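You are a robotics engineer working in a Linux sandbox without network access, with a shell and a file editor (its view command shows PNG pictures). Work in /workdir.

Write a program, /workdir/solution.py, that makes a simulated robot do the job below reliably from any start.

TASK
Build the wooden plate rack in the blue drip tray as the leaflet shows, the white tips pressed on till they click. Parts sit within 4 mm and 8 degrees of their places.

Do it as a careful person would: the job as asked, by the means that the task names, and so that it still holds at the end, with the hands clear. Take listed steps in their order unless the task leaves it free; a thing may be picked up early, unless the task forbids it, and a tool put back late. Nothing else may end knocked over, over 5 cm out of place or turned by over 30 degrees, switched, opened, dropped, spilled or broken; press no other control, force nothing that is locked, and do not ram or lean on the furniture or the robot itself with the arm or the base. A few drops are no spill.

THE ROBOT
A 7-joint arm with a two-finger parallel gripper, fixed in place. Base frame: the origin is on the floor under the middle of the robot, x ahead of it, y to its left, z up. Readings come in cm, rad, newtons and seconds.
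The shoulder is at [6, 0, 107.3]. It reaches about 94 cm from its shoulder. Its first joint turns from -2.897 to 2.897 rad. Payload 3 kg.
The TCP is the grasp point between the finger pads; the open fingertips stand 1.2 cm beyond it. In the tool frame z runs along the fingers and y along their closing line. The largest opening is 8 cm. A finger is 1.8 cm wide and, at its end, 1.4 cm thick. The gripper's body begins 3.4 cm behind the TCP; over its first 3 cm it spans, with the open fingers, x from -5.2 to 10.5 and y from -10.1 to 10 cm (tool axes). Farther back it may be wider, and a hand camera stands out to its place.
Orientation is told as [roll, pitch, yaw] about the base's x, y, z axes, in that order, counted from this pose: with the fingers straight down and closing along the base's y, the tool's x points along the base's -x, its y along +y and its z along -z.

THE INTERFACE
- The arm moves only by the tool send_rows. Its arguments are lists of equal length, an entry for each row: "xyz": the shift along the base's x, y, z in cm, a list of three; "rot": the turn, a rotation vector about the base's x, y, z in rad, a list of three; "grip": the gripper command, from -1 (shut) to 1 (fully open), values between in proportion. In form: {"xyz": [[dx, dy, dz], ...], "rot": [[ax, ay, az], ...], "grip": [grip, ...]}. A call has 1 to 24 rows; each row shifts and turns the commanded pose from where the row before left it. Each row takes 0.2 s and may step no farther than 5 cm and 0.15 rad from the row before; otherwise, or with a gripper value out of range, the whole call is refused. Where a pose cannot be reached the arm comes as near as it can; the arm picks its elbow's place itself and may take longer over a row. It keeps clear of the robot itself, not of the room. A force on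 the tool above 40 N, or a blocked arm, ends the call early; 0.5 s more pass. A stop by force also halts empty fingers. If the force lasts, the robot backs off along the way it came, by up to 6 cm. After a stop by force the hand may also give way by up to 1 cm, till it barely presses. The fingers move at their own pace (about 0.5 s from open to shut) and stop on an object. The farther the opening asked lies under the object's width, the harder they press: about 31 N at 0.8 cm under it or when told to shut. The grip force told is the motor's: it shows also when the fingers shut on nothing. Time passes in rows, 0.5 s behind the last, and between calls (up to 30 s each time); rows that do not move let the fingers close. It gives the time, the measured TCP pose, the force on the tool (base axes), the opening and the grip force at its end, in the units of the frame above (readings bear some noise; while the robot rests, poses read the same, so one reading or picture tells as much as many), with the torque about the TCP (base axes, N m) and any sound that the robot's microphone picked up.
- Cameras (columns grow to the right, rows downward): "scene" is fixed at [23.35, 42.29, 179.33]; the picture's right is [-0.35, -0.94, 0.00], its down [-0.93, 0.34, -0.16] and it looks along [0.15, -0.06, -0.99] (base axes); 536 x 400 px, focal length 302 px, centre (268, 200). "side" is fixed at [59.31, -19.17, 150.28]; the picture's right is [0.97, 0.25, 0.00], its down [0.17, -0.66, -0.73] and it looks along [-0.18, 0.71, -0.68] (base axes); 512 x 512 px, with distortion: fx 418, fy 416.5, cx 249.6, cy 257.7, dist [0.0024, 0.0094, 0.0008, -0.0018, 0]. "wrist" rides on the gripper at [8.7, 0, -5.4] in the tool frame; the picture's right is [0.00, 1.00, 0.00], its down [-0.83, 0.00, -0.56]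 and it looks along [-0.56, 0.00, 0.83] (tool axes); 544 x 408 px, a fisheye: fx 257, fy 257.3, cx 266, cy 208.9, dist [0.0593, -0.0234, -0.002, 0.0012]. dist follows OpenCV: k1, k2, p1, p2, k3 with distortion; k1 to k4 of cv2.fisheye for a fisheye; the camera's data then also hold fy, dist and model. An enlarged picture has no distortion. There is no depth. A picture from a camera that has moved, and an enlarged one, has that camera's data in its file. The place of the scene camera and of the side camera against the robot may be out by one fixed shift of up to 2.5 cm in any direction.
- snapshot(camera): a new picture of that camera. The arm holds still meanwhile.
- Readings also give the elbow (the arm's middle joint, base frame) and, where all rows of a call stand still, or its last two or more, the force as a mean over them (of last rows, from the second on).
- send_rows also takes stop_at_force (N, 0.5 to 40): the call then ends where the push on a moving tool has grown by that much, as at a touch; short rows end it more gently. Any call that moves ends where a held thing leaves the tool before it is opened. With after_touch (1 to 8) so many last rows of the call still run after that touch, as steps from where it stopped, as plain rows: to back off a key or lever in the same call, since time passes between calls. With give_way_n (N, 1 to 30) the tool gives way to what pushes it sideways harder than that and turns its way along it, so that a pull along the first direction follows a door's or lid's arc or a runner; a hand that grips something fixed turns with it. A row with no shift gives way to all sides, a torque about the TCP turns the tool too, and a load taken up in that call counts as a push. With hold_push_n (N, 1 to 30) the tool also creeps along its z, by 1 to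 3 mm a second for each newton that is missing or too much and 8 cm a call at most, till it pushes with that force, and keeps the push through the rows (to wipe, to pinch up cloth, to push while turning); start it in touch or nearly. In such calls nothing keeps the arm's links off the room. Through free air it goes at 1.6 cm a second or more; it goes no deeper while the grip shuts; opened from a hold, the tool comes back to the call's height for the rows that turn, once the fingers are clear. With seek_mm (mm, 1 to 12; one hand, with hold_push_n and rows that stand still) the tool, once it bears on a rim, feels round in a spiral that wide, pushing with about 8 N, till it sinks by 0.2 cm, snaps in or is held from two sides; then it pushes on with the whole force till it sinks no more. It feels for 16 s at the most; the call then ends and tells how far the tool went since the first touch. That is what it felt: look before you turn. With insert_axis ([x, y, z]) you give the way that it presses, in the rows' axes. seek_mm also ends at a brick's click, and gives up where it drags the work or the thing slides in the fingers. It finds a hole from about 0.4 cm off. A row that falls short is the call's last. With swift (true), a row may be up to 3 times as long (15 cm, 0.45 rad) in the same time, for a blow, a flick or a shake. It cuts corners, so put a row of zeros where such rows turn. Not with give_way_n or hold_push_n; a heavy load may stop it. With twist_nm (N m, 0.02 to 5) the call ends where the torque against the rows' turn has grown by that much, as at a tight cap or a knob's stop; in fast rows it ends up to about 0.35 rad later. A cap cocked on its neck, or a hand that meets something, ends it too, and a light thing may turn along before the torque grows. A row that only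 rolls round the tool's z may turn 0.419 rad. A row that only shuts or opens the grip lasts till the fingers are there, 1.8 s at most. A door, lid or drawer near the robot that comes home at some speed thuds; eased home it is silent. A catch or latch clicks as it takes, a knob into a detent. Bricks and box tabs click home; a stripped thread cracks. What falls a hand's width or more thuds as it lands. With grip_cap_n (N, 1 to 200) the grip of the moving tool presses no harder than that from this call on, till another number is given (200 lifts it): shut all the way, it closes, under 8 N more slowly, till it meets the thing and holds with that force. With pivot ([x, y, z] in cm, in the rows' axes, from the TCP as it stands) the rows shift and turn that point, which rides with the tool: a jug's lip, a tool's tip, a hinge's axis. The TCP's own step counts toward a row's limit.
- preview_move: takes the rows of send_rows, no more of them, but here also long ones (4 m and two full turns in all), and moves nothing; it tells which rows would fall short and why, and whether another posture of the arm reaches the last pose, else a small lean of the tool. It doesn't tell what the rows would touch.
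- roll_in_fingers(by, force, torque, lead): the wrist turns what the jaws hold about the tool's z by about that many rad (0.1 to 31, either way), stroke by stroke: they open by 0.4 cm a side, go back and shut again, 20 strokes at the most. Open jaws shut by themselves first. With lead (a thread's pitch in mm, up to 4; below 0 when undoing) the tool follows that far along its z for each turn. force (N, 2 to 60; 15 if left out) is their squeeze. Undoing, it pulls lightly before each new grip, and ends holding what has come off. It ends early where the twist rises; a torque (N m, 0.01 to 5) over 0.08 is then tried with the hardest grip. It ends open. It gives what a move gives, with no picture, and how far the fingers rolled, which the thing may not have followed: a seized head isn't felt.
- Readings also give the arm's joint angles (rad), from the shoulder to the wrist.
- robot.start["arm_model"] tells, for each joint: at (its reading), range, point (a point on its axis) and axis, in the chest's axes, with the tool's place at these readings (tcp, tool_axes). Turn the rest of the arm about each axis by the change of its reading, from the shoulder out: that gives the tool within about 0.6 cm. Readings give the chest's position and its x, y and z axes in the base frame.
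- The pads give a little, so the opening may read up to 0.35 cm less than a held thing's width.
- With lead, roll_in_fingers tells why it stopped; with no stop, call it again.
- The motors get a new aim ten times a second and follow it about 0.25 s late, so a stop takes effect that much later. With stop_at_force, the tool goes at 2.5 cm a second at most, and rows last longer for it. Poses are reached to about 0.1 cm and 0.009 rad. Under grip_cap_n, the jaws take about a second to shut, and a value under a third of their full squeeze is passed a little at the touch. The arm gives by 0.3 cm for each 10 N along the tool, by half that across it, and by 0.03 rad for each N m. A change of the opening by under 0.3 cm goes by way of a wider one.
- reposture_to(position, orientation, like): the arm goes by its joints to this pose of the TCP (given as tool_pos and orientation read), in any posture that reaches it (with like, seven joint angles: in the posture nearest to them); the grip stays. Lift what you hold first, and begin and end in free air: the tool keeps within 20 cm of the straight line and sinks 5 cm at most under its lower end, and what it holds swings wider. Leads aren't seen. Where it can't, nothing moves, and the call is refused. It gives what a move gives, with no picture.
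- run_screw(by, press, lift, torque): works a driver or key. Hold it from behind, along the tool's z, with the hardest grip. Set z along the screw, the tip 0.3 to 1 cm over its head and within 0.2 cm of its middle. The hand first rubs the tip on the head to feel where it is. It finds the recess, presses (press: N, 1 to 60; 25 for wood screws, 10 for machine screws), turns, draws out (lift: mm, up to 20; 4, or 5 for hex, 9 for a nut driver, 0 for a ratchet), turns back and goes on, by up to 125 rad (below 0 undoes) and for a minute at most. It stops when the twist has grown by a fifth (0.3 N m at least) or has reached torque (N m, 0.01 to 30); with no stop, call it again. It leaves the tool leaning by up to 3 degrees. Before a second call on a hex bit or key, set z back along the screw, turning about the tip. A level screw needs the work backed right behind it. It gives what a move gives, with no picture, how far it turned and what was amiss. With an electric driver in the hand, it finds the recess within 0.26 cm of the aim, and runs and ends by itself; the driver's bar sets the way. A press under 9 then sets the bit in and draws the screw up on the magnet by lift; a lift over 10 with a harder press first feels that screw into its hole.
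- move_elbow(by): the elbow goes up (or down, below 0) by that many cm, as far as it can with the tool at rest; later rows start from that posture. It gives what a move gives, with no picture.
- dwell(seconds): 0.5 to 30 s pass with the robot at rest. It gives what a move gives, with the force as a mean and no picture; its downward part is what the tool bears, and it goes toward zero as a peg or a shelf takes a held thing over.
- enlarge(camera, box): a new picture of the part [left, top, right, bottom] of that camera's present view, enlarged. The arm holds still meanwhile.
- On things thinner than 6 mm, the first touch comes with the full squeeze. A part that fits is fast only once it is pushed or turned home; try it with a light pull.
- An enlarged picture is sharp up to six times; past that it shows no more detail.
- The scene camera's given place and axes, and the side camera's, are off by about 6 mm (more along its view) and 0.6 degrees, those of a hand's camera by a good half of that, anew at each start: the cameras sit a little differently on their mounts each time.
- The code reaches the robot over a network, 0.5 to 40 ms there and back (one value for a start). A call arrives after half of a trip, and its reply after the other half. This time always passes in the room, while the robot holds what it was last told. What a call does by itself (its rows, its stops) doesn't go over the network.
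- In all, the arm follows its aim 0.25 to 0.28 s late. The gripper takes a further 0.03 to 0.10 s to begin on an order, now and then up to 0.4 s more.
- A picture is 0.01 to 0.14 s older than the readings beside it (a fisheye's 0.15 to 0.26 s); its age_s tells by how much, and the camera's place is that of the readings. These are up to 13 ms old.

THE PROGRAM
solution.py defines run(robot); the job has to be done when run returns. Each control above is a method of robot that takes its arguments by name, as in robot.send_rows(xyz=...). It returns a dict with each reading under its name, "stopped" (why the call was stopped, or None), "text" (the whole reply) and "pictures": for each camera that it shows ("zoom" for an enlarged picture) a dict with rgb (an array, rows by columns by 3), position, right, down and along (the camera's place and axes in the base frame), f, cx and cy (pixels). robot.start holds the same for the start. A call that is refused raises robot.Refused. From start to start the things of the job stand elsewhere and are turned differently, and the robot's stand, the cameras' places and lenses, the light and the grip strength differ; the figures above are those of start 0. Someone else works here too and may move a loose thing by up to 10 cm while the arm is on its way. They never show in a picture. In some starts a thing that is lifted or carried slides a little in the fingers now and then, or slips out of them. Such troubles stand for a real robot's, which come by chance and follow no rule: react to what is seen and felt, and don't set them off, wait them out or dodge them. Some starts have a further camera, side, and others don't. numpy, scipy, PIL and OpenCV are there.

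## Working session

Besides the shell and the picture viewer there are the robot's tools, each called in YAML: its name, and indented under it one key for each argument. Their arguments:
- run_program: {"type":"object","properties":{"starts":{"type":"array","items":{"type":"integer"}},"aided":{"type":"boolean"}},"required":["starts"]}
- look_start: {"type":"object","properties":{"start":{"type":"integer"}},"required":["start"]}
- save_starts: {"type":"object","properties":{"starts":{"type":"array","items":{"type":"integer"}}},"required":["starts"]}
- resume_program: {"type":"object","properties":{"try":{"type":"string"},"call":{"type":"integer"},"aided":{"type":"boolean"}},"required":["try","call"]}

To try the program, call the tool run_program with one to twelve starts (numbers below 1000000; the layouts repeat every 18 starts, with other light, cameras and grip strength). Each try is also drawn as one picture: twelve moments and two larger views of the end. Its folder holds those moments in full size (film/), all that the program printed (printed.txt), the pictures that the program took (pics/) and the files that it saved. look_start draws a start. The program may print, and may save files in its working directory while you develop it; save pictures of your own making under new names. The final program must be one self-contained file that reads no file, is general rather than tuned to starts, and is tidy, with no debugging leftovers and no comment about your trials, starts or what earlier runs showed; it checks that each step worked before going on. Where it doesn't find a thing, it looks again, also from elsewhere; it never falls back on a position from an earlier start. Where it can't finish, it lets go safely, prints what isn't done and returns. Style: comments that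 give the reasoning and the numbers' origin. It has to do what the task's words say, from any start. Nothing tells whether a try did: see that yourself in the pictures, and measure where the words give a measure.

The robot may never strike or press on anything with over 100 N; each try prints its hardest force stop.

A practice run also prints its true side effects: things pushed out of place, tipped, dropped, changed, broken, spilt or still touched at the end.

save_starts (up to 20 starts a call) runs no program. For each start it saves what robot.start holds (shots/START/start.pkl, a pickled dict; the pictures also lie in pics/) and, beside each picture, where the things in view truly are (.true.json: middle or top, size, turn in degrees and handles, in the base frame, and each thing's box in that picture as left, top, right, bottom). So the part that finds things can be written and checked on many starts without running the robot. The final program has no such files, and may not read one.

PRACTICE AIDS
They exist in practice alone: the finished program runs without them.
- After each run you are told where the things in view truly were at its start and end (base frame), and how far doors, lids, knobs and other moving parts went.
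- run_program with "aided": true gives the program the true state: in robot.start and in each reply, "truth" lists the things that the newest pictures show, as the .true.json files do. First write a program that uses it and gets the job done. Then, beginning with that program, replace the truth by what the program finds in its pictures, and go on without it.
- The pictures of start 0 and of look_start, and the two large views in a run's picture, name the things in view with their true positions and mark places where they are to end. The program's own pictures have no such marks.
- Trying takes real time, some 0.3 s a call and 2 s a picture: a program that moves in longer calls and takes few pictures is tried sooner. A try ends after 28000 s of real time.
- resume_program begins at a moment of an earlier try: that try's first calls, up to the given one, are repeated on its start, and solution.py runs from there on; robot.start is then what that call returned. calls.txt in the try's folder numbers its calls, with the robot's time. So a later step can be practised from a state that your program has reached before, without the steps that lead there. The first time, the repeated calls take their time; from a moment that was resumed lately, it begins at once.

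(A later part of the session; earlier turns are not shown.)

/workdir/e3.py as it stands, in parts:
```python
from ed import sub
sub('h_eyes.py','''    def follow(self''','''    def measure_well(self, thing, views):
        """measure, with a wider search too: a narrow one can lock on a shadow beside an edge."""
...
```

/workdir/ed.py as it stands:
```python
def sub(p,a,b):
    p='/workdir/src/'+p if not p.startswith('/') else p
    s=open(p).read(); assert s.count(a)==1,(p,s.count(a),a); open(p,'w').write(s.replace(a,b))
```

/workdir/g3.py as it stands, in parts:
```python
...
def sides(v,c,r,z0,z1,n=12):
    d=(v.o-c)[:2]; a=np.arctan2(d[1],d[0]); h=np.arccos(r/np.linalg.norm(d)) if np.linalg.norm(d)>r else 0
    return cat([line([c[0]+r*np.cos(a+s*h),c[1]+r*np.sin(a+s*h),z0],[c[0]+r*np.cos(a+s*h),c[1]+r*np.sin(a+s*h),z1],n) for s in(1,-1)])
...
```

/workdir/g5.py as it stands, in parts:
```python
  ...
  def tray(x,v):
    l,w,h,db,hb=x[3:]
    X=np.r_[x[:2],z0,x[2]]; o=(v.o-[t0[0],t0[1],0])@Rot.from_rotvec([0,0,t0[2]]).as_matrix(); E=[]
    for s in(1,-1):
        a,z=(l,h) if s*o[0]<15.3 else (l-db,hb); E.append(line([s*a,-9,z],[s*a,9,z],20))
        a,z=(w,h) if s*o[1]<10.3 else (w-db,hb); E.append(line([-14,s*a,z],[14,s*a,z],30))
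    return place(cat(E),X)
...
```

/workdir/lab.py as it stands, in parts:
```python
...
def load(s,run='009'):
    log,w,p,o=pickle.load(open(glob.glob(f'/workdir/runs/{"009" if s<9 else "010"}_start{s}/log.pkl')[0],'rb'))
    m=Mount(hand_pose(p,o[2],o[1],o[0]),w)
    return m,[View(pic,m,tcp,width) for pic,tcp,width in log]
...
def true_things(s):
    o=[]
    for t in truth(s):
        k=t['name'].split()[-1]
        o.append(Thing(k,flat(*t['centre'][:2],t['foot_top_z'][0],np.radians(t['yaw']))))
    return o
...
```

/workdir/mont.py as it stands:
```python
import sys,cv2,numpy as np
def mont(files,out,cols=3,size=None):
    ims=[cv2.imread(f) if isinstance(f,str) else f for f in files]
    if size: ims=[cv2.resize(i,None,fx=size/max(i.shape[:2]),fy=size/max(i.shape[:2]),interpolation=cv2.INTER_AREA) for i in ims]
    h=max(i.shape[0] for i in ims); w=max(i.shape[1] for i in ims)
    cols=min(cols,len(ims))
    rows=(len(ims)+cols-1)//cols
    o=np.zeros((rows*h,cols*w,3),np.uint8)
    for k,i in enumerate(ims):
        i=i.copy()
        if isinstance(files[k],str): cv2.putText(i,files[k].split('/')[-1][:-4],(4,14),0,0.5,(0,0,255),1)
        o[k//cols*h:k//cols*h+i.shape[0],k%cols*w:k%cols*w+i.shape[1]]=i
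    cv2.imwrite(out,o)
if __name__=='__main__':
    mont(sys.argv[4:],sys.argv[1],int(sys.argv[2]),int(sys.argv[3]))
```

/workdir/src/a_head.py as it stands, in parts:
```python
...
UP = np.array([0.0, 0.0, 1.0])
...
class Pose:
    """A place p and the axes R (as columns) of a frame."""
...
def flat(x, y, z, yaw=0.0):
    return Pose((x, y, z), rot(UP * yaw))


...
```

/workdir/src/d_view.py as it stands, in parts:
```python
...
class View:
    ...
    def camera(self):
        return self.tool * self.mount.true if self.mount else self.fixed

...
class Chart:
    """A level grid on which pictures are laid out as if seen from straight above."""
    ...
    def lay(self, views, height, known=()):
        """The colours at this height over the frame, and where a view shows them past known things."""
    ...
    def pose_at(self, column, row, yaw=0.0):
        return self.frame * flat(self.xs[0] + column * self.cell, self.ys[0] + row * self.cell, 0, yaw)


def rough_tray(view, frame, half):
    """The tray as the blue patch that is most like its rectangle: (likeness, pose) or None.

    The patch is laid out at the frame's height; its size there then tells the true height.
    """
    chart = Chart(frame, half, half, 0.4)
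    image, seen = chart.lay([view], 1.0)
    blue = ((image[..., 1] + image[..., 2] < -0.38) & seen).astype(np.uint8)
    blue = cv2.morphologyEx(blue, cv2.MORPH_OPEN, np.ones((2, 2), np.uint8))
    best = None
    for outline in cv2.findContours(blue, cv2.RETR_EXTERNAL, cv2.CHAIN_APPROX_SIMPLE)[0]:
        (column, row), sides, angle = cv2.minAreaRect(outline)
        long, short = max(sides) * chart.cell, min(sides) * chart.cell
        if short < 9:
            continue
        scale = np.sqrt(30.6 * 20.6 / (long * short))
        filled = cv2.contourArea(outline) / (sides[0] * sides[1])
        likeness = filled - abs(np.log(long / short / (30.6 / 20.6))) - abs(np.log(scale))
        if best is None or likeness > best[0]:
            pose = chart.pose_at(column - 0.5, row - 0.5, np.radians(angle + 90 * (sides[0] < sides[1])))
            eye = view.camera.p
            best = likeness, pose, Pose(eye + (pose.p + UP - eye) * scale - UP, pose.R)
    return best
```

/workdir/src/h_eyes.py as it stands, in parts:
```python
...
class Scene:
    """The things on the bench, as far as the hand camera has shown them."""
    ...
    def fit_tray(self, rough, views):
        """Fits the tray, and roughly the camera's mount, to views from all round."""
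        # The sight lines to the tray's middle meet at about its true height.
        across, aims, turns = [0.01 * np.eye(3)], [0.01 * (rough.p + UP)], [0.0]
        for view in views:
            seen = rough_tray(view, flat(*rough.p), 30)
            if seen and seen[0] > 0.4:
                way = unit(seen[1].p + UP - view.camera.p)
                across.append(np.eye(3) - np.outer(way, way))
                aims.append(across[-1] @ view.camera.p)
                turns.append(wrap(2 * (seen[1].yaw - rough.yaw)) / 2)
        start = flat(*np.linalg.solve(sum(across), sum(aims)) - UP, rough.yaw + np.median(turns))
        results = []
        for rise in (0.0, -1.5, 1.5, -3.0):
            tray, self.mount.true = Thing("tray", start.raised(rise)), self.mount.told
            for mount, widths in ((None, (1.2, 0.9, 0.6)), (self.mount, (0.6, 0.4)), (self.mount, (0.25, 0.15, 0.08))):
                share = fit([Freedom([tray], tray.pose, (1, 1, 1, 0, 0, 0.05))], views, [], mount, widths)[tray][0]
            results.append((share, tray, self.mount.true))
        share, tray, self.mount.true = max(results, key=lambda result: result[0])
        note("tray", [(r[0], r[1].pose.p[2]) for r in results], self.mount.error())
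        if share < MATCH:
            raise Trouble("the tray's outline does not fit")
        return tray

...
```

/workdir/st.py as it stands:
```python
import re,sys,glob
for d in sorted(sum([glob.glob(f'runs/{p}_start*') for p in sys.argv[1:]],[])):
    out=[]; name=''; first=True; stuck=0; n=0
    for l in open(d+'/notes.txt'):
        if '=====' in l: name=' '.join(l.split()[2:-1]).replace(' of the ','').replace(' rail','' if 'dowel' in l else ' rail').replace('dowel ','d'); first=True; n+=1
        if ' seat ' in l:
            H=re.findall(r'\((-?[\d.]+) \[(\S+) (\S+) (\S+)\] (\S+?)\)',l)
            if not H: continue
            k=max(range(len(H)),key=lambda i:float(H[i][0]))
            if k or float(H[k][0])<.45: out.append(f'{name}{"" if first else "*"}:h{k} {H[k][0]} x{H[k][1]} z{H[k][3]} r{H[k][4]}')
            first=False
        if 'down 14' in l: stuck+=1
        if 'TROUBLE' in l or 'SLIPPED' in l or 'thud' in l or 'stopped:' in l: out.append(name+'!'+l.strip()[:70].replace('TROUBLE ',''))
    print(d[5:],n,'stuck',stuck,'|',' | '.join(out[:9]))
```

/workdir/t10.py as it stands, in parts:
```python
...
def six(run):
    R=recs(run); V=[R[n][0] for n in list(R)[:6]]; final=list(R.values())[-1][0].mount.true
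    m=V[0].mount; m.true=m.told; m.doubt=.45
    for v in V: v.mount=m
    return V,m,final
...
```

```bash
cd /workdir; python3 -c "
import json,glob
for f in glob.glob('shots/9/pics/*scene*.true.json'):
    for t in json.load(open(f))['things']: print(t['name'],t['centre'],t['foot_top_z'],t['yaw'])
"; python3 mont.py /tmp/m.png 3 544 runs/017_start27/o0002.jpg runs/017_start27/o0004.jpg runs/017_start27/o0006.jpg runs/017_start27/o0008.jpg runs/017_start27/o0010.jpg runs/017_start27/o0012.jpg; cat t11.py; cat t10.py
```

```text
blue drip tray [53.2, 47.9, 74.8] [74.0, 75.6] -48.0
rack foot [42.2, 68.2, 76.0] [74.0, 78.0] -47.0
rack rail [23.7, 48.0, 75.0] [74.0, 76.0] -42.0
pale dowel [19.1, 59.9, 78.8] [74.6, 83.1] -41.0
pale dowel [22.9, 56.6, 78.8] [74.6, 83.1] -41.0
pale dowel [22.4, 63.7, 78.8] [74.6, 83.1] -41.0
pale dowel [26.2, 60.4, 78.8] [74.6, 83.1] -41.0
pale dowel [25.7, 67.4, 78.8] [74.6, 83.1] -41.0
dark peg [29.4, 64.1, 80.5] [74.6, 86.4] -41.0
rack foot [65.3, 31.8, 76.0] [74.0, 78.0] -45.0
rack rail [43.8, 35.9, 75.0] [74.0, 76.0] -41.0
pale dowel [61.1, 20.4, 78.8] [74.6, 83.1] -41.0
pale dowel [64.9, 17.1, 78.8] [74.6, 83.1] -41.0
pale dowel [64.4, 24.2, 78.8] [74.6, 83.1] -41.0
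pale dowel [68.2, 20.8, 78.8] [74.6, 83.1] -41.0
pale dowel [67.7, 27.9, 78.8] [74.6, 83.1] -41.0
from t10 import *
import lab
lab.note=lambda *a: print('   ',' '.join('%.2f/%.2f'%x for x in a[1]),end='')
rng=np.random.default_rng(0)
for d in sorted(glob.glob('runs/01[5-9]_*')):
    run=d[5:]; views,m,final=six(run); s=int(run.split('start')[1])
    T=[t for t in true_things(s) if t.kind=='tray'][0]
    sc=Scene.__new__(Scene); sc.mount=m
    rough=flat(*T.pose.p+rng.normal(0,1.5,3),T.pose.yaw+rng.normal(0,.06)); t0=time.time()
    tray=sc.fit_tray(rough,views)
    print(' ',run,np.round(tray.pose.p-T.pose.p,2),'mount',np.round(m.true.p-final.p,2),np.round(rotvec(m.true.R@final.R.T),3),'%.1f'%(time.time()-t0))
from lab import *
def note(*a): pass
def six(run):
    R=recs(run); V=[R[n][0] for n in list(R)[:6]]; final=list(R.values())[-1][0].mount.true
    m=V[0].mount; m.true=m.told; m.doubt=.45
    for v in V: v.mount=m
    return V,m,final
if __name__=='__main__':
  for d in sorted(glob.glob('runs/01[4-9]_*')):
    run=d[5:]; views,m,final=six(run); s=int(run.split('start')[1])
    T=[t for t in true_things(s) if t.kind=='tray'][0]
    rough=rough_tray(views[0],flat(*T.pose.p[:2],74.5),50)[1]
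    across, aims = [], []; L=[]
    for view in views:
        seen = rough_tray(view, flat(*rough.p), 30)
        if seen and seen[0] > 0.4:
            way = unit(seen[1].p + UP - view.camera.p)
            across.append(np.eye(3) - np.outer(way, way)); aims.append(across[-1] @ view.camera.p)
    middle = np.linalg.solve(sum(across, 0.01 * np.eye(3)), sum(aims, 0.01 * (rough.p + UP)))
    tray = Thing("tray", Pose(middle - UP, rough.R)); o=[tray.pose.p-T.pose.p, round(wrap(2*(tray.pose.yaw-T.pose.yaw))/2,3)]
    search(Freedom([tray], tray.pose, (0.8, 0.8, 0.8, 0, 0, 0)), views, []); o.append(tray.pose.p-T.pose.p)
    for widths in ((0.9, 0.6, 0.4), (0.4, 0.25, 0.15, 0.08)):
        share = fit([Freedom([tray], tray.pose, (1, 1, 1, 0, 0, 0.05))], views, [], m, widths)[tray][0]
    print(run,*[np.round(x,2) for x in o],'->',np.round(tray.pose.p-T.pose.p,2),'%.2f'%share,'mount',np.round(m.true.p-final.p,2),np.round(rotvec(m.true.R@final.R.T),3))
```

View /tmp/m.png

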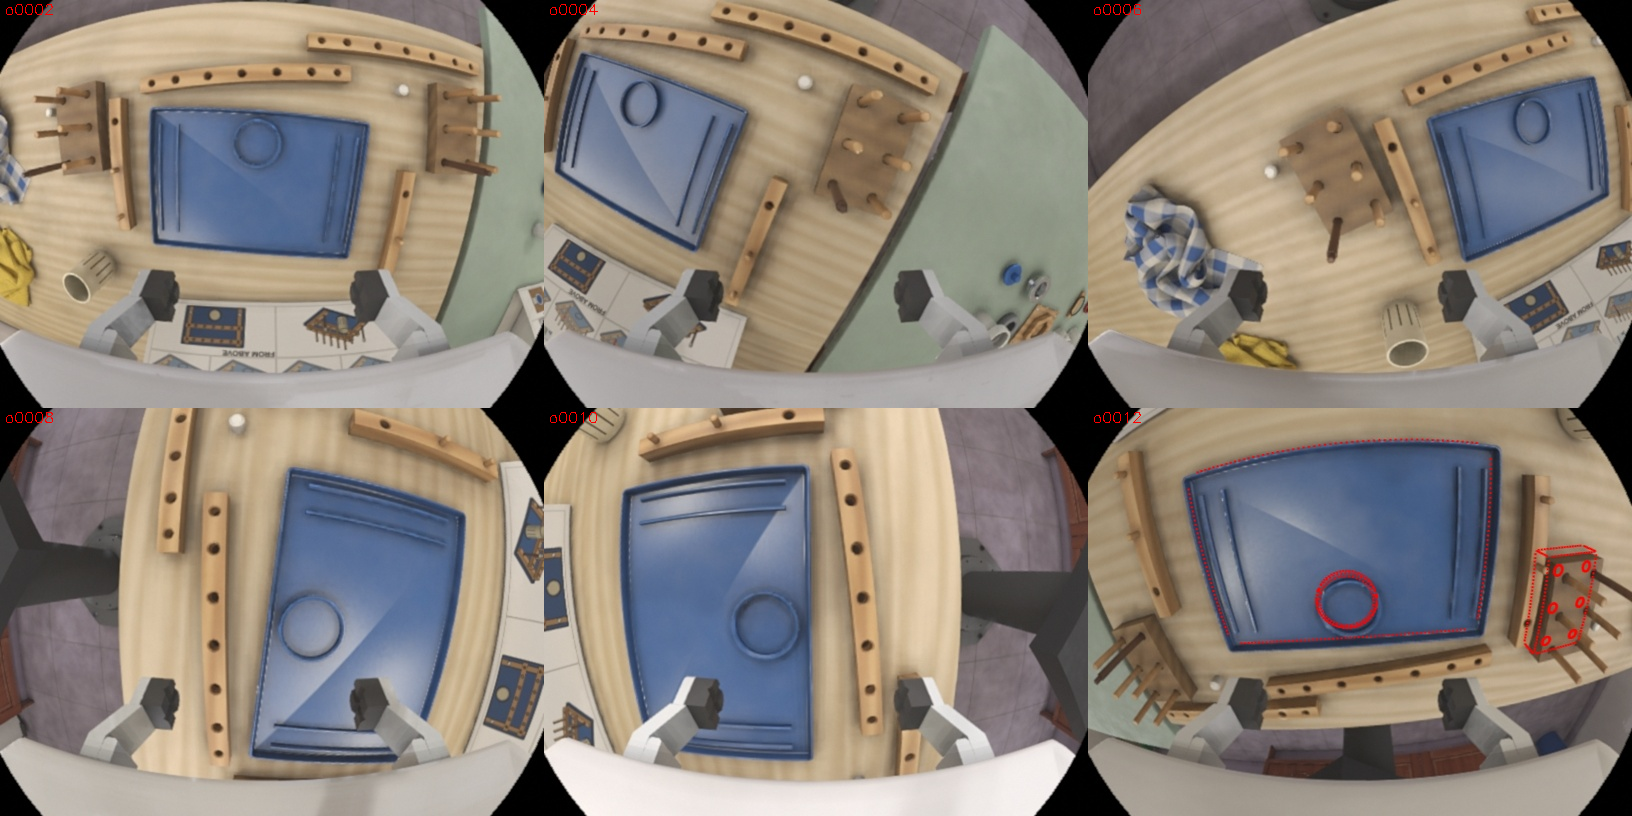

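```bash
cd /workdir; cat > t13.py <<'E'
from t10 import *
run='017_start27'
views,m,final=six(run); T=[t for t in true_things(27) if t.kind=='tray'][0]
print('true',T.pose.p,T.pose.yaw)
rough=rough_tray(views[0],flat(*T.pose.p[:2],74.5),50)
print(rough[0],rough[1].p,rough[2].p)
ims=[]
for v in views:
    s=rough_tray(v,flat(*rough[1].p),30)
    print(s[0],s[1].p,s[2].p,s[1].yaw, v.camera.p)
    chart=Chart(flat(*rough[1].p),30,30,.4); image,seen=chart.lay([v],1.0)
    t=image[...,1]+image[...,2]
    ims.append(np.hstack([np.clip((t+1)*200,0,255)*seen,((t<-.38)&seen)*255]).astype(np.uint8))
cv2.imwrite('/tmp/m.png',cv2.resize(np.vstack([np.hstack(ims[:3]),np.hstack(ims[3:])]),None,fx=1.7,fy=1.7))
E
OMP_NUM_THREADS=1 python3 t13.py; head -5 runs/017_start27/calls.txt | cut -c1-200; python3 -c "
import pickle
for s in (9,): print(pickle.load(open(f'shots/{s}/start.pkl','rb'))['tool_pos'])"
```

```text
true [53.2 47.9 74. ] -0.8377580409572782
0.7424354476043074 [53.231 48.105 74.5  ] [53.551 48.323 72.761]
0.7470105250783502 [53.205 48.133 74.5  ] [53.505 48.34  72.865] 2.31077121516579 [ 47.022  43.869 109.208]
1 3.9 s send_rows
2 3.9 s snapshot
3 6.7 s send_rows
4 6.7 s snapshot
5 10.9 s send_rows
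[17.33, 36.09, 99.9]Traceback (most recent call last):
  File "/workdir/t13.py", line 10, in <module>
    print(s[0],s[1].p,s[2].p,s[1].yaw, v.camera.p)
          ~^^^
TypeError: 'NoneType' object is not subscriptable
```

View /tmp/m.png

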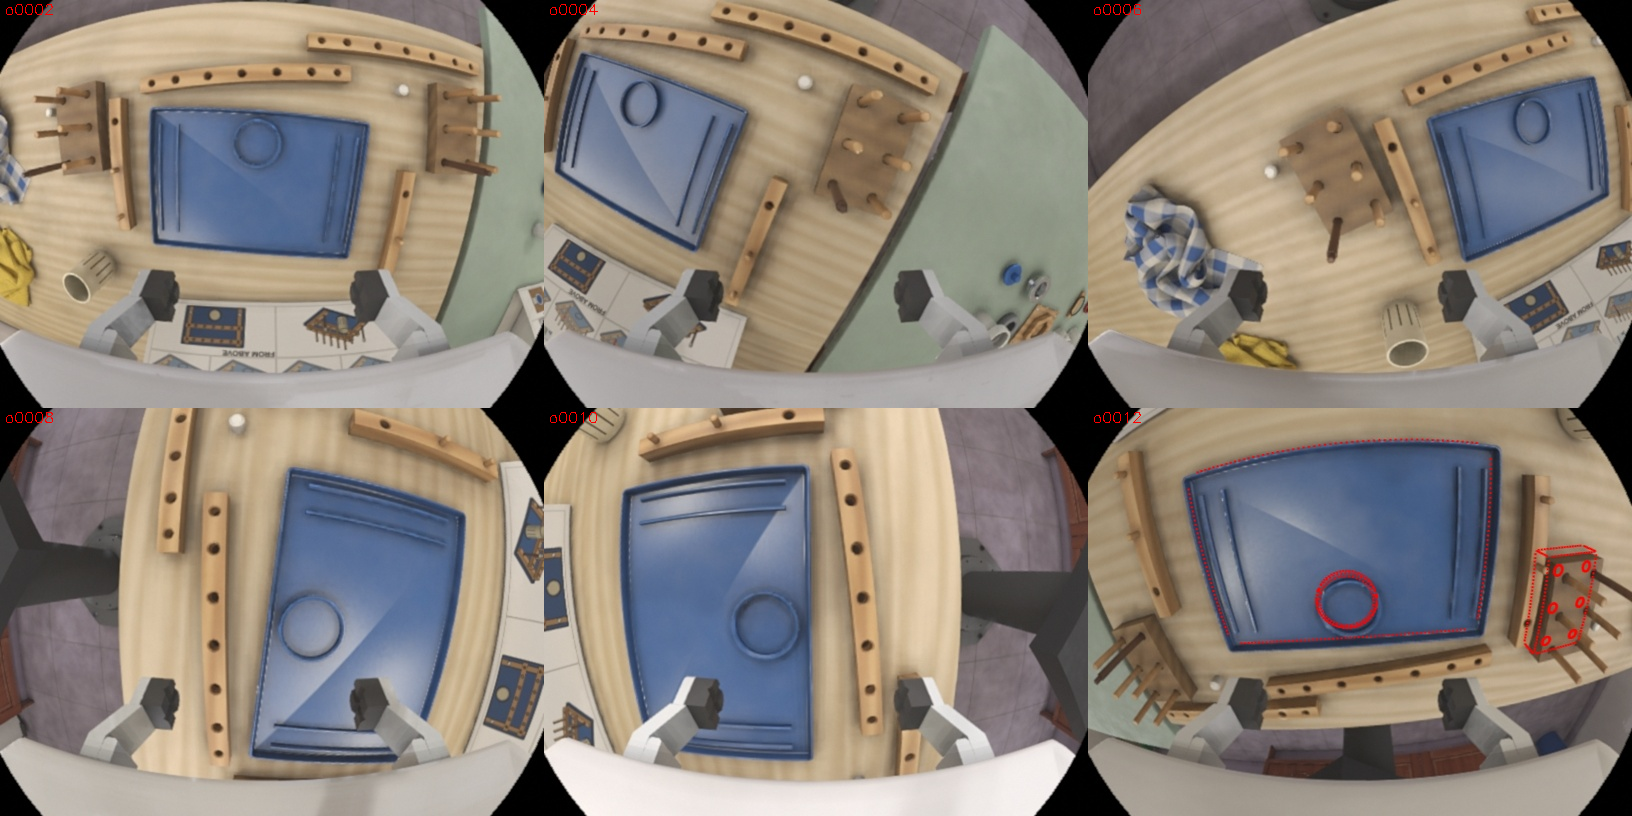

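```bash
cd /workdir; sed -i 's/    print(s\[0\],s\[1\].p,s\[2\].p,s\[1\].yaw, v.camera.p)/    print(s and (s[0],s[1].p,s[2].p,s[1].yaw), v.camera.p)/' t13.py; OMP_NUM_THREADS=1 python3 t13.py
```

```text
true [53.2 47.9 74. ] -0.8377580409572782
0.7424354476043074 [53.231 48.105 74.5  ] [53.551 48.323 72.761]
(np.float64(0.7470105250783502), array([53.205, 48.133, 74.5  ]), array([53.505, 48.34 , 72.865]), np.float64(2.31077121516579)) [ 47.022  43.869 109.208]
None [ 29.622  57.584 104.944]
(np.float64(-0.4638874204893919), array([47.831, 51.905, 74.5  ]), array([39.352, 70.933, 55.435]), np.float64(0.7853981633974485)) [ 60.978  22.402 105.06 ]
(np.float64(-0.023426580264276575), array([50.069, 51.19 , 74.5  ]), array([52.074, 53.106, 68.64 ]), np.float64(2.31274361884813)) [42.251 43.719 98.351]
(np.float64(0.41015225007611716), array([52.828, 48.042, 74.5  ]), array([53.167, 48.871, 72.676]), np.float64(2.3036114397331664)) [48.638 37.796 98.029]
(np.float64(0.31508663705588213), array([54.95 , 46.394, 74.5  ]), array([54.388, 45.702, 71.   ]), np.float64(2.3086113915217354)) [58.59  50.877 98.173]
```

View /tmp/m.png

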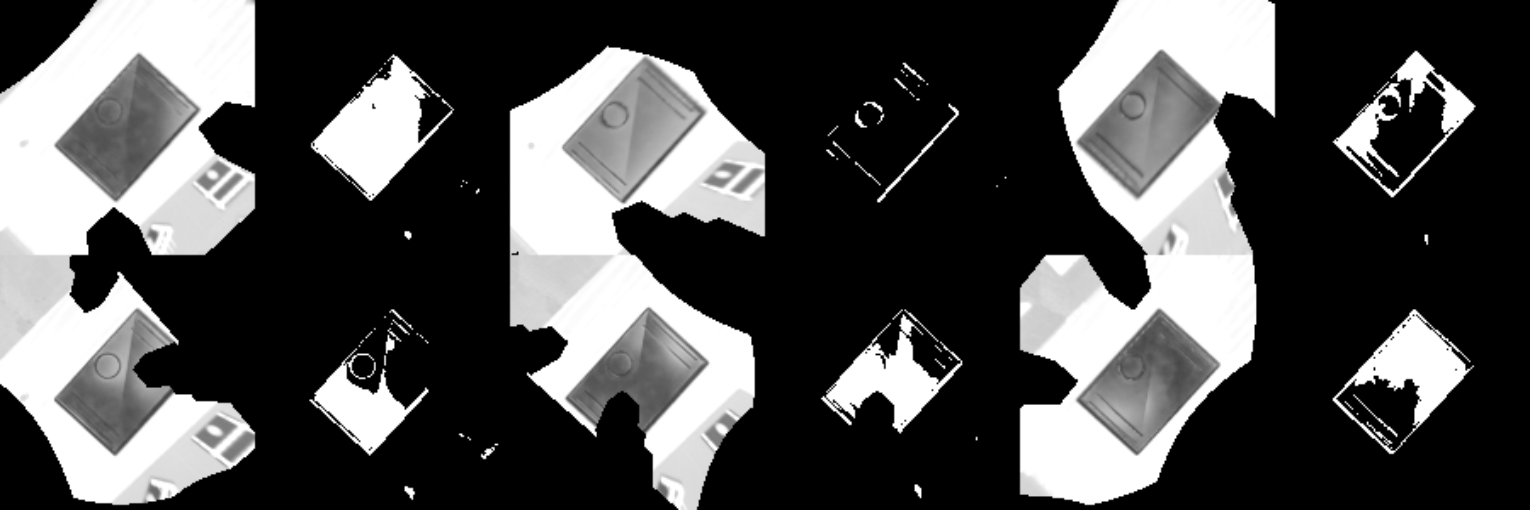

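```bash
cd /workdir; cat > /tmp/e.py <<'E'
from ed import sub
sub('d_view.py','''    """The tray as the blue patch that is most like its rectangle: (likeness, pose) or None.

    The patch is laid out at the frame's height; its size there then tells the true height.
    """
    chart = Chart(frame, half, half, 0.4)
    image, seen = chart.lay([view], 1.0)
    blue = ((image[..., 1] + image[..., 2] < -0.38) & seen).astype(np.uint8)
    blue = cv2.morphologyEx(blue, cv2.MORPH_OPEN, np.ones((2, 2), np.uint8))
    best = None
    for outline in cv2.findContours(blue, cv2.RETR_EXTERNAL, cv2.CHAIN_APPROX_SIMPLE)[0]:
''','''    """The blue patch that is most like the tray, at the frame's height: (likeness, pose) or None."""
    chart = Chart(frame, half, half, 0.4)
    image, seen = chart.lay([view], 1.0)
    outlines, best = [], None
    for limit in (-0.45, -0.33, -0.22, -0.12):  # glare and colour cast make the blue paler
        patches = ((image[..., 1] + image[..., 2] < limit) & seen).astype(np.uint8)
        patches = cv2.morphologyEx(patches, cv2.MORPH_OPEN, np.ones((2, 2), np.uint8))
        outlines += cv2.findContours(patches, cv2.RETR_EXTERNAL, cv2.CHAIN_APPROX_SIMPLE)[0]
    for outline in outlines:
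''')
sub('d_view.py','''            pose = chart.pose_at(column - 0.5, row - 0.5, np.radians(angle + 90 * (sides[0] < sides[1])))
            eye = view.camera.p
            best = likeness, pose, Pose(eye + (pose.p + UP - eye) * scale - UP, pose.R)
''','''            best = likeness, chart.pose_at(column - 0.5, row - 0.5, np.radians(angle + 90 * (sides[0] < sides[1])))
''')
sub('h_eyes.py','''        for rise in (0.0, -1.5, 1.5, -3.0):
''','''        for rise in (0.0, -1.5, 1.5, -3.0, 3.0):
''')
E
python3 /tmp/e.py 2>&1 || (cp /tmp/e.py e_.py; python3 e_.py)
cat > t11.py <<'E'
from t10 import *
import lab
lab.note=lambda *a: print('   ',' '.join('%.2f/%.1f'%x for x in a[1]),end='')
rng=np.random.default_rng(0)
for d in sorted(glob.glob('runs/01[5-9]_*')):
    run=d[5:]; views,m,final=six(run); s=int(run.split('start')[1])
    T=[t for t in true_things(s) if t.kind=='tray'][0]
    for dz in (-8,5):
        sc=Scene.__new__(Scene); sc.mount=m; m.true=m.told
        rough=rough_tray(views[0],flat(*T.pose.p+UP*dz),50)[1]; t0=time.time()
        try: tray=sc.fit_tray(rough,views)
        except Trouble as e: print(run,e); continue
        print(' ',run,np.round(tray.pose.p-T.pose.p,2),'mount',np.round(m.true.p-final.p,2),'%.1f'%(time.time()-t0))
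E
OMP_NUM_THREADS=1 python3 t11.py
```

```text
    0.78/73.8 0.79/73.8 0.78/73.8 0.51/73.2 0.76/73.8  015_start10 [-0.05 -0.03 -0.25] mount [-0.09  0.11  0.17] 1.2
    0.78/73.8 0.78/73.8 0.78/73.8 0.51/73.2 0.28/80.9  015_start10 [-0.05 -0.03 -0.25] mount [-0.09  0.11  0.17] 1.3
    0.83/73.7 0.83/73.7 0.83/73.7 0.83/73.7 0.83/73.7  015_start12 [-0.06 -0.01 -0.32] mount [-0.13  0.2   0.27] 1.2
    0.83/73.7 0.83/73.7 0.83/73.7 0.83/73.7 0.83/73.7  015_start12 [-0.06 -0.01 -0.31] mount [-0.13  0.2   0.27] 1.2
    0.78/73.6 0.78/73.6 0.78/73.6 0.78/73.6 0.78/73.6  015_start15 [-0.05 -0.04 -0.37] mount [-0.05  0.04  0.12] 1.2
    0.78/73.6 0.78/73.6 0.78/73.6 0.78/73.6 0.78/73.6  015_start15 [-0.04 -0.04 -0.37] mount [-0.05  0.04  0.12] 1.2
    0.84/73.6 0.84/73.6 0.84/73.6 0.84/73.7 0.84/73.7  015_start3 [-0.1  -0.03 -0.35] mount [-0.05  0.17  0.13] 1.1
    0.84/73.6 0.84/73.6 0.84/73.6 0.84/73.7 0.84/73.7  015_start3 [-0.1  -0.03 -0.35] mount [-0.05  0.17  0.13] 1.2
    0.81/74.8 0.81/74.8 0.81/74.8 0.82/74.8 0.38/74.6  015_start6 [-0.07 -0.08  0.76] mount [0.08 0.19 0.04] 1.1
    0.81/74.8 0.81/74.8 0.81/74.8 0.81/74.8 0.41/77.3  015_start6 [-0.07 -0.08  0.76] mount [0.08 0.19 0.04] 0.8
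    0.73/73.8 0.73/73.8 0.73/73.8 0.73/73.8 0.33/77.3  015_start8 [-0.02  0.01 -0.19] mount [0.07 0.1  0.11] 0.9
    0.73/73.8 0.73/73.8 0.73/73.8 0.73/73.8 0.33/77.6  015_start8 [-0.02  0.01 -0.19] mount [0.07 0.1  0.11] 0.9
    0.84/73.6 0.84/73.6 0.84/73.6 0.83/73.6 0.84/73.6  016_start15 [-0.04 -0.09 -0.38] mount [-0.18  0.03  0.09] 1.1
    0.84/73.6 0.83/73.6 0.84/73.6 0.83/73.6 0.84/73.6  016_start15 [-0.04 -0.09 -0.38] mount [-0.17  0.03  0.09] 1.1
    0.74/73.8 0.74/73.8 0.74/73.8 0.74/73.8 0.32/76.9  016_start18 [-0.03  0.02 -0.22] mount [0.01 0.21 0.04] 1.2
    0.74/73.8 0.74/73.8 0.74/73.8 0.74/73.8 0.30/77.1  016_start18 [-0.03  0.02 -0.22] mount [0.02 0.21 0.04] 1.2
    0.76/73.8 0.76/73.8 0.76/73.8 0.55/72.8 0.76/73.8  016_start19 [-0.04  0.02 -0.25] mount [-0.09  0.16  0.16] 1.2
    0.76/73.8 0.76/73.8 0.76/73.8 0.54/73.9 0.76/73.8  016_start19 [-0.04  0.02 -0.25] mount [-0.09  0.16  0.16] 1.2
    0.75/73.6 0.75/73.6 0.75/73.6 0.52/73.8 0.32/77.1  016_start20 [-0.02 -0.14 -0.44] mount [-0.26  0.06  0.25] 1.2
    0.75/73.6 0.75/73.6 0.75/73.6 0.52/73.7 0.35/81.3  016_start20 [-0.02 -0.14 -0.45] mount [-0.27  0.06  0.25] 1.2
    0.84/73.7 0.84/73.7 0.84/73.7 0.84/73.7 0.84/73.7  016_start23 [-0.02 -0.04 -0.28] mount [-0.1   0.04  0.09] 1.1
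    0.84/73.7 0.84/73.7 0.84/73.7 0.84/73.7 0.84/73.7  016_start23 [-0.02 -0.04 -0.28] mount [-0.1   0.04  0.09] 1.1
    0.73/73.8 0.73/73.8 0.73/73.8 0.47/72.2 0.73/73.8  016_start25 [ 0.02  0.01 -0.21] mount [-0.04 -0.02  0.06] 1.2
    0.73/73.8 0.73/73.8 0.73/73.8 0.47/72.2 0.73/73.8  016_start25 [ 0.02  0.01 -0.21] mount [-0.04 -0.02  0.06] 1.2
    0.73/73.7 0.73/73.7 0.73/73.7 0.52/71.4 0.73/73.7  016_start27 [-0.09 -0.03 -0.31] mount [ 2.55  0.32 -2.12] 1.2
    0.73/73.7 0.73/73.7 0.73/73.7 0.52/71.4 0.34/75.7  016_start27 [-0.09 -0.03 -0.31] mount [ 2.55  0.32 -2.12] 1.2
    0.77/73.9 0.77/73.9 0.77/73.9 0.77/73.9 0.34/78.2  016_start6 [ 0.01 -0.02 -0.13] mount [ 0.02  0.24 -0.01] 1.1
    0.77/73.9 0.77/73.9 0.77/73.9 0.77/73.9 0.27/79.7  016_start6 [ 0.01 -0.02 -0.13] mount [ 0.03  0.24 -0.01] 1.1
    0.60/73.8 0.60/73.8 0.59/73.8 0.58/73.8 0.28/76.8  016_start8 [-0.07  0.02 -0.21] mount [-0.08  0.24  0.01] 1.1
    0.60/73.8 0.60/73.8 0.59/73.8 0.59/73.8 0.31/77.2  016_start8 [-0.07  0.02 -0.2 ] mount [-0.07  0.23  0.  ] 1.2
    0.72/73.5 0.72/73.5 0.72/73.5 0.48/71.7 0.72/73.5  017_start27 [-0.12 -0.06 -0.48] mount [ 0.07 -0.17 -1.92] 1.3
    0.72/73.5 0.72/73.5 0.72/73.5 0.50/72.0 0.68/73.9  017_start27 [-0.12 -0.06 -0.48] mount [ 0.07 -0.17 -1.92] 1.3
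    0.77/73.9 0.77/73.9 0.77/73.9 0.77/73.9 0.36/73.6  017_start6 [ 0.01 -0.02 -0.11] mount [ 0.05  0.1  -0.02] 1.2
    0.77/73.9 0.77/73.9 0.77/73.9 0.77/73.9 0.35/73.6  017_start6 [ 0.01 -0.02 -0.11] mount [ 0.06  0.1  -0.02] 1.2
    0.73/73.8 0.74/73.8 0.73/73.8 0.74/73.8 0.32/77.1  017_start8 [-0.02  0.01 -0.19] mount [0.04 0.15 0.1 ] 1.3
    0.73/73.8 0.74/73.8 0.74/73.8 0.73/73.8 0.33/77.5  017_start8 [-0.02  0.01 -0.19] mount [0.04 0.15 0.11] 1.3
```

```bash
cd /workdir; python3 st.py 014 015 016 | cut -c1-420; python3 - <<'E'
import re,glob
ns=[int(l.split()[0]) for l in open('/workdir/runs/017_start8/notes.txt') if 'DROP' in l]
F=sorted(glob.glob('/workdir/runs/017_start8/o*.jpg')); N=[int(f[-8:-4]) for f in F]
out=[]
for n in ns:
    k=[i for i,m in enumerate(N) if m>n][0]; out.append(F[k])
import subprocess
subprocess.run(['python3','mont.py','/tmp/m.png','4','500']+out)
print(out)
E
```

```text
014_start13 19 stuck 0 | front rail!58 the hand touched something on its way to the rail | left tip:h2 0.63 x0.22 z-0.10 r0.03
014_start15 19 stuck 0 | back rail:h1 0.76 x0.045 z0.36 r0.00 | left peg:h1 0.73 x-0.21 z0.30 r-0.01 | right tip:h2 0.63 x0.29 z-0.22 r0.01 | cup:h1 0.53 x-0.063 z0.20 r-0.00
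014_start4 10 stuck 0 | d1front!236 the dowel does not stay in sight | d1front!249 the dowel does not stay in sight | d1front!262 the dowel does not stay in sight | d1front!275 the dowel does not stay in sight
015_start10 19 stuck 3 | front rail!79 the hand touched something on its way to the rail
015_start12 19 stuck 6 | 
015_start15 3 stuck 0 | front rail!64 the hand touched something on its way to the rail | front rail!86 the front rail does not show in its place | front rail!96 the tray is not to be seen | front rail!106 the tray is not to be seen
015_start3 19 stuck 9 | right foot:h0 0.29 x0.11 z0.13 r0.00 | right foot*:h1 0.28 x-0.068 z0.83 r-0.01 | right foot*:h1 0.26 x-0.037 z0.80 r-0.00 | d3back:h1 0.85 x0.040 z-0.041 r0.00 | cup:h1 0.77 x-0.15 z0.21 r0.00
015_start6 1 stuck 0 | left foot!38 the tray is not to be seen | left foot:h2 0.59 x0.79 z0.47 r0.14 | left foot!65 the tray is not to be seen | left foot!68    stopped: stopped in row 10: the held thing left the tool; the co | left foot!68 SLIPPED foot [61.97 41.98 89.64] rque: [0.03, -0.02, -0.02]
015_start8 4 stuck 1 | left foot*:h1 0.67 x-0.018 z-0.13 r-0.01 | back rail!104 the tray is not to be seen | back rail!111 the hand touched something on its way to the rail | back rail!119 the hand touched something on its way to the rail | back rail!125 the hand touched something on its way to the rail
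016_start15 19 stuck 6 | d2front*:h1 0.71 x0.19 z0.36 r0.01 | d5front*:h1 0.77 x-0.009 z0.30 r-0.00 | cup!450    stopped: stopped in row 7: the held thing left the tool; the co | cup!450 SLIPPED cup [73.95 43.17 89.94] 0.0]
016_start18 16 stuck 16 | right peg!399 the right peg did not go in | right peg*:h2 0.67 x0.74 z-0.18 r0.07 | right peg!426 the peg did not go in | right peg*:h2 0.63 x0.88 z-0.14 r0.10 | right peg!456 the peg did not go in | right peg!487 the peg did not go in
016_start19 19 stuck 4 | d2front:h1 0.77 x0.14 z0.27 r0.01
016_start20 16 stuck 17 | right peg!385 the right peg did not go in | right peg!416 the peg did not go in | right peg*:h2 0.62 x0.74 z-0.35 r0.10 | right peg!444 the peg did not go in | right peg*:h2 0.65 x0.67 z-0.38 r0.08 | right peg*:h2 0.71 x0.81 z-0.61 r0.11 | right peg!512 the right peg did not go in
016_start23 16 stuck 11 | right peg*:h1 0.57 x0.069 z-0.41 r0.00 | right peg*:h1 0.70 x0.17 z-0.55 r0.01 | right peg!396 the right peg did not go in | right peg*:h2 0.86 x0.24 z-0.032 r0.04 | right peg*:h2 0.65 x0.26 z-0.27 r0.05 | right peg*:h2 0.74 x0.57 z-0.28 r0.03 | right peg!448 the right peg did not go in | right peg*:h2 0.73 x0.22 z0.049 r0.11 | right peg!481    stopped: stopped in row 11: the held thing left
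016_start25 18 stuck 2 | front rail!73 the rail is no longer where it was | d1back:h1 0.80 x0.065 z0.41 r0.01 | right tip!418 the right tip does not show in its place | right tip!444 the tip does not stay in sight | right tip!470 the tip does not stay in sight | right tip!496 the tip does not stay in sight
016_start27 0 stuck 0 | 
016_start6 2 stuck 0 | right foot!48 there is no room to set the peg aside | right foot!49 there is no room to set the peg aside | right foot!50 there is no room to set the peg aside | right foot!51 there is no room to set the peg aside
016_start8 0 stuck 0 | 
['/workdir/runs/017_start8/o0141.jpg', '/workdir/runs/017_start8/o0159.jpg', '/workdir/runs/017_start8/o0177.jpg', '/workdir/runs/017_start8/o0215.jpg', '/workdir/runs/017_start8/o0234.jpg', '/workdir/runs/017_start8/o0252.jpg', '/workdir/runs/017_start8/o0272.jpg', '/workdir/runs/017_start8/o0291.jpg', '/workdir/runs/017_start8/o0333.jpg', '/workdir/runs/017_start8/o0351.jpg', '/workdir/runs/017_start8/o0369.jpg']
```

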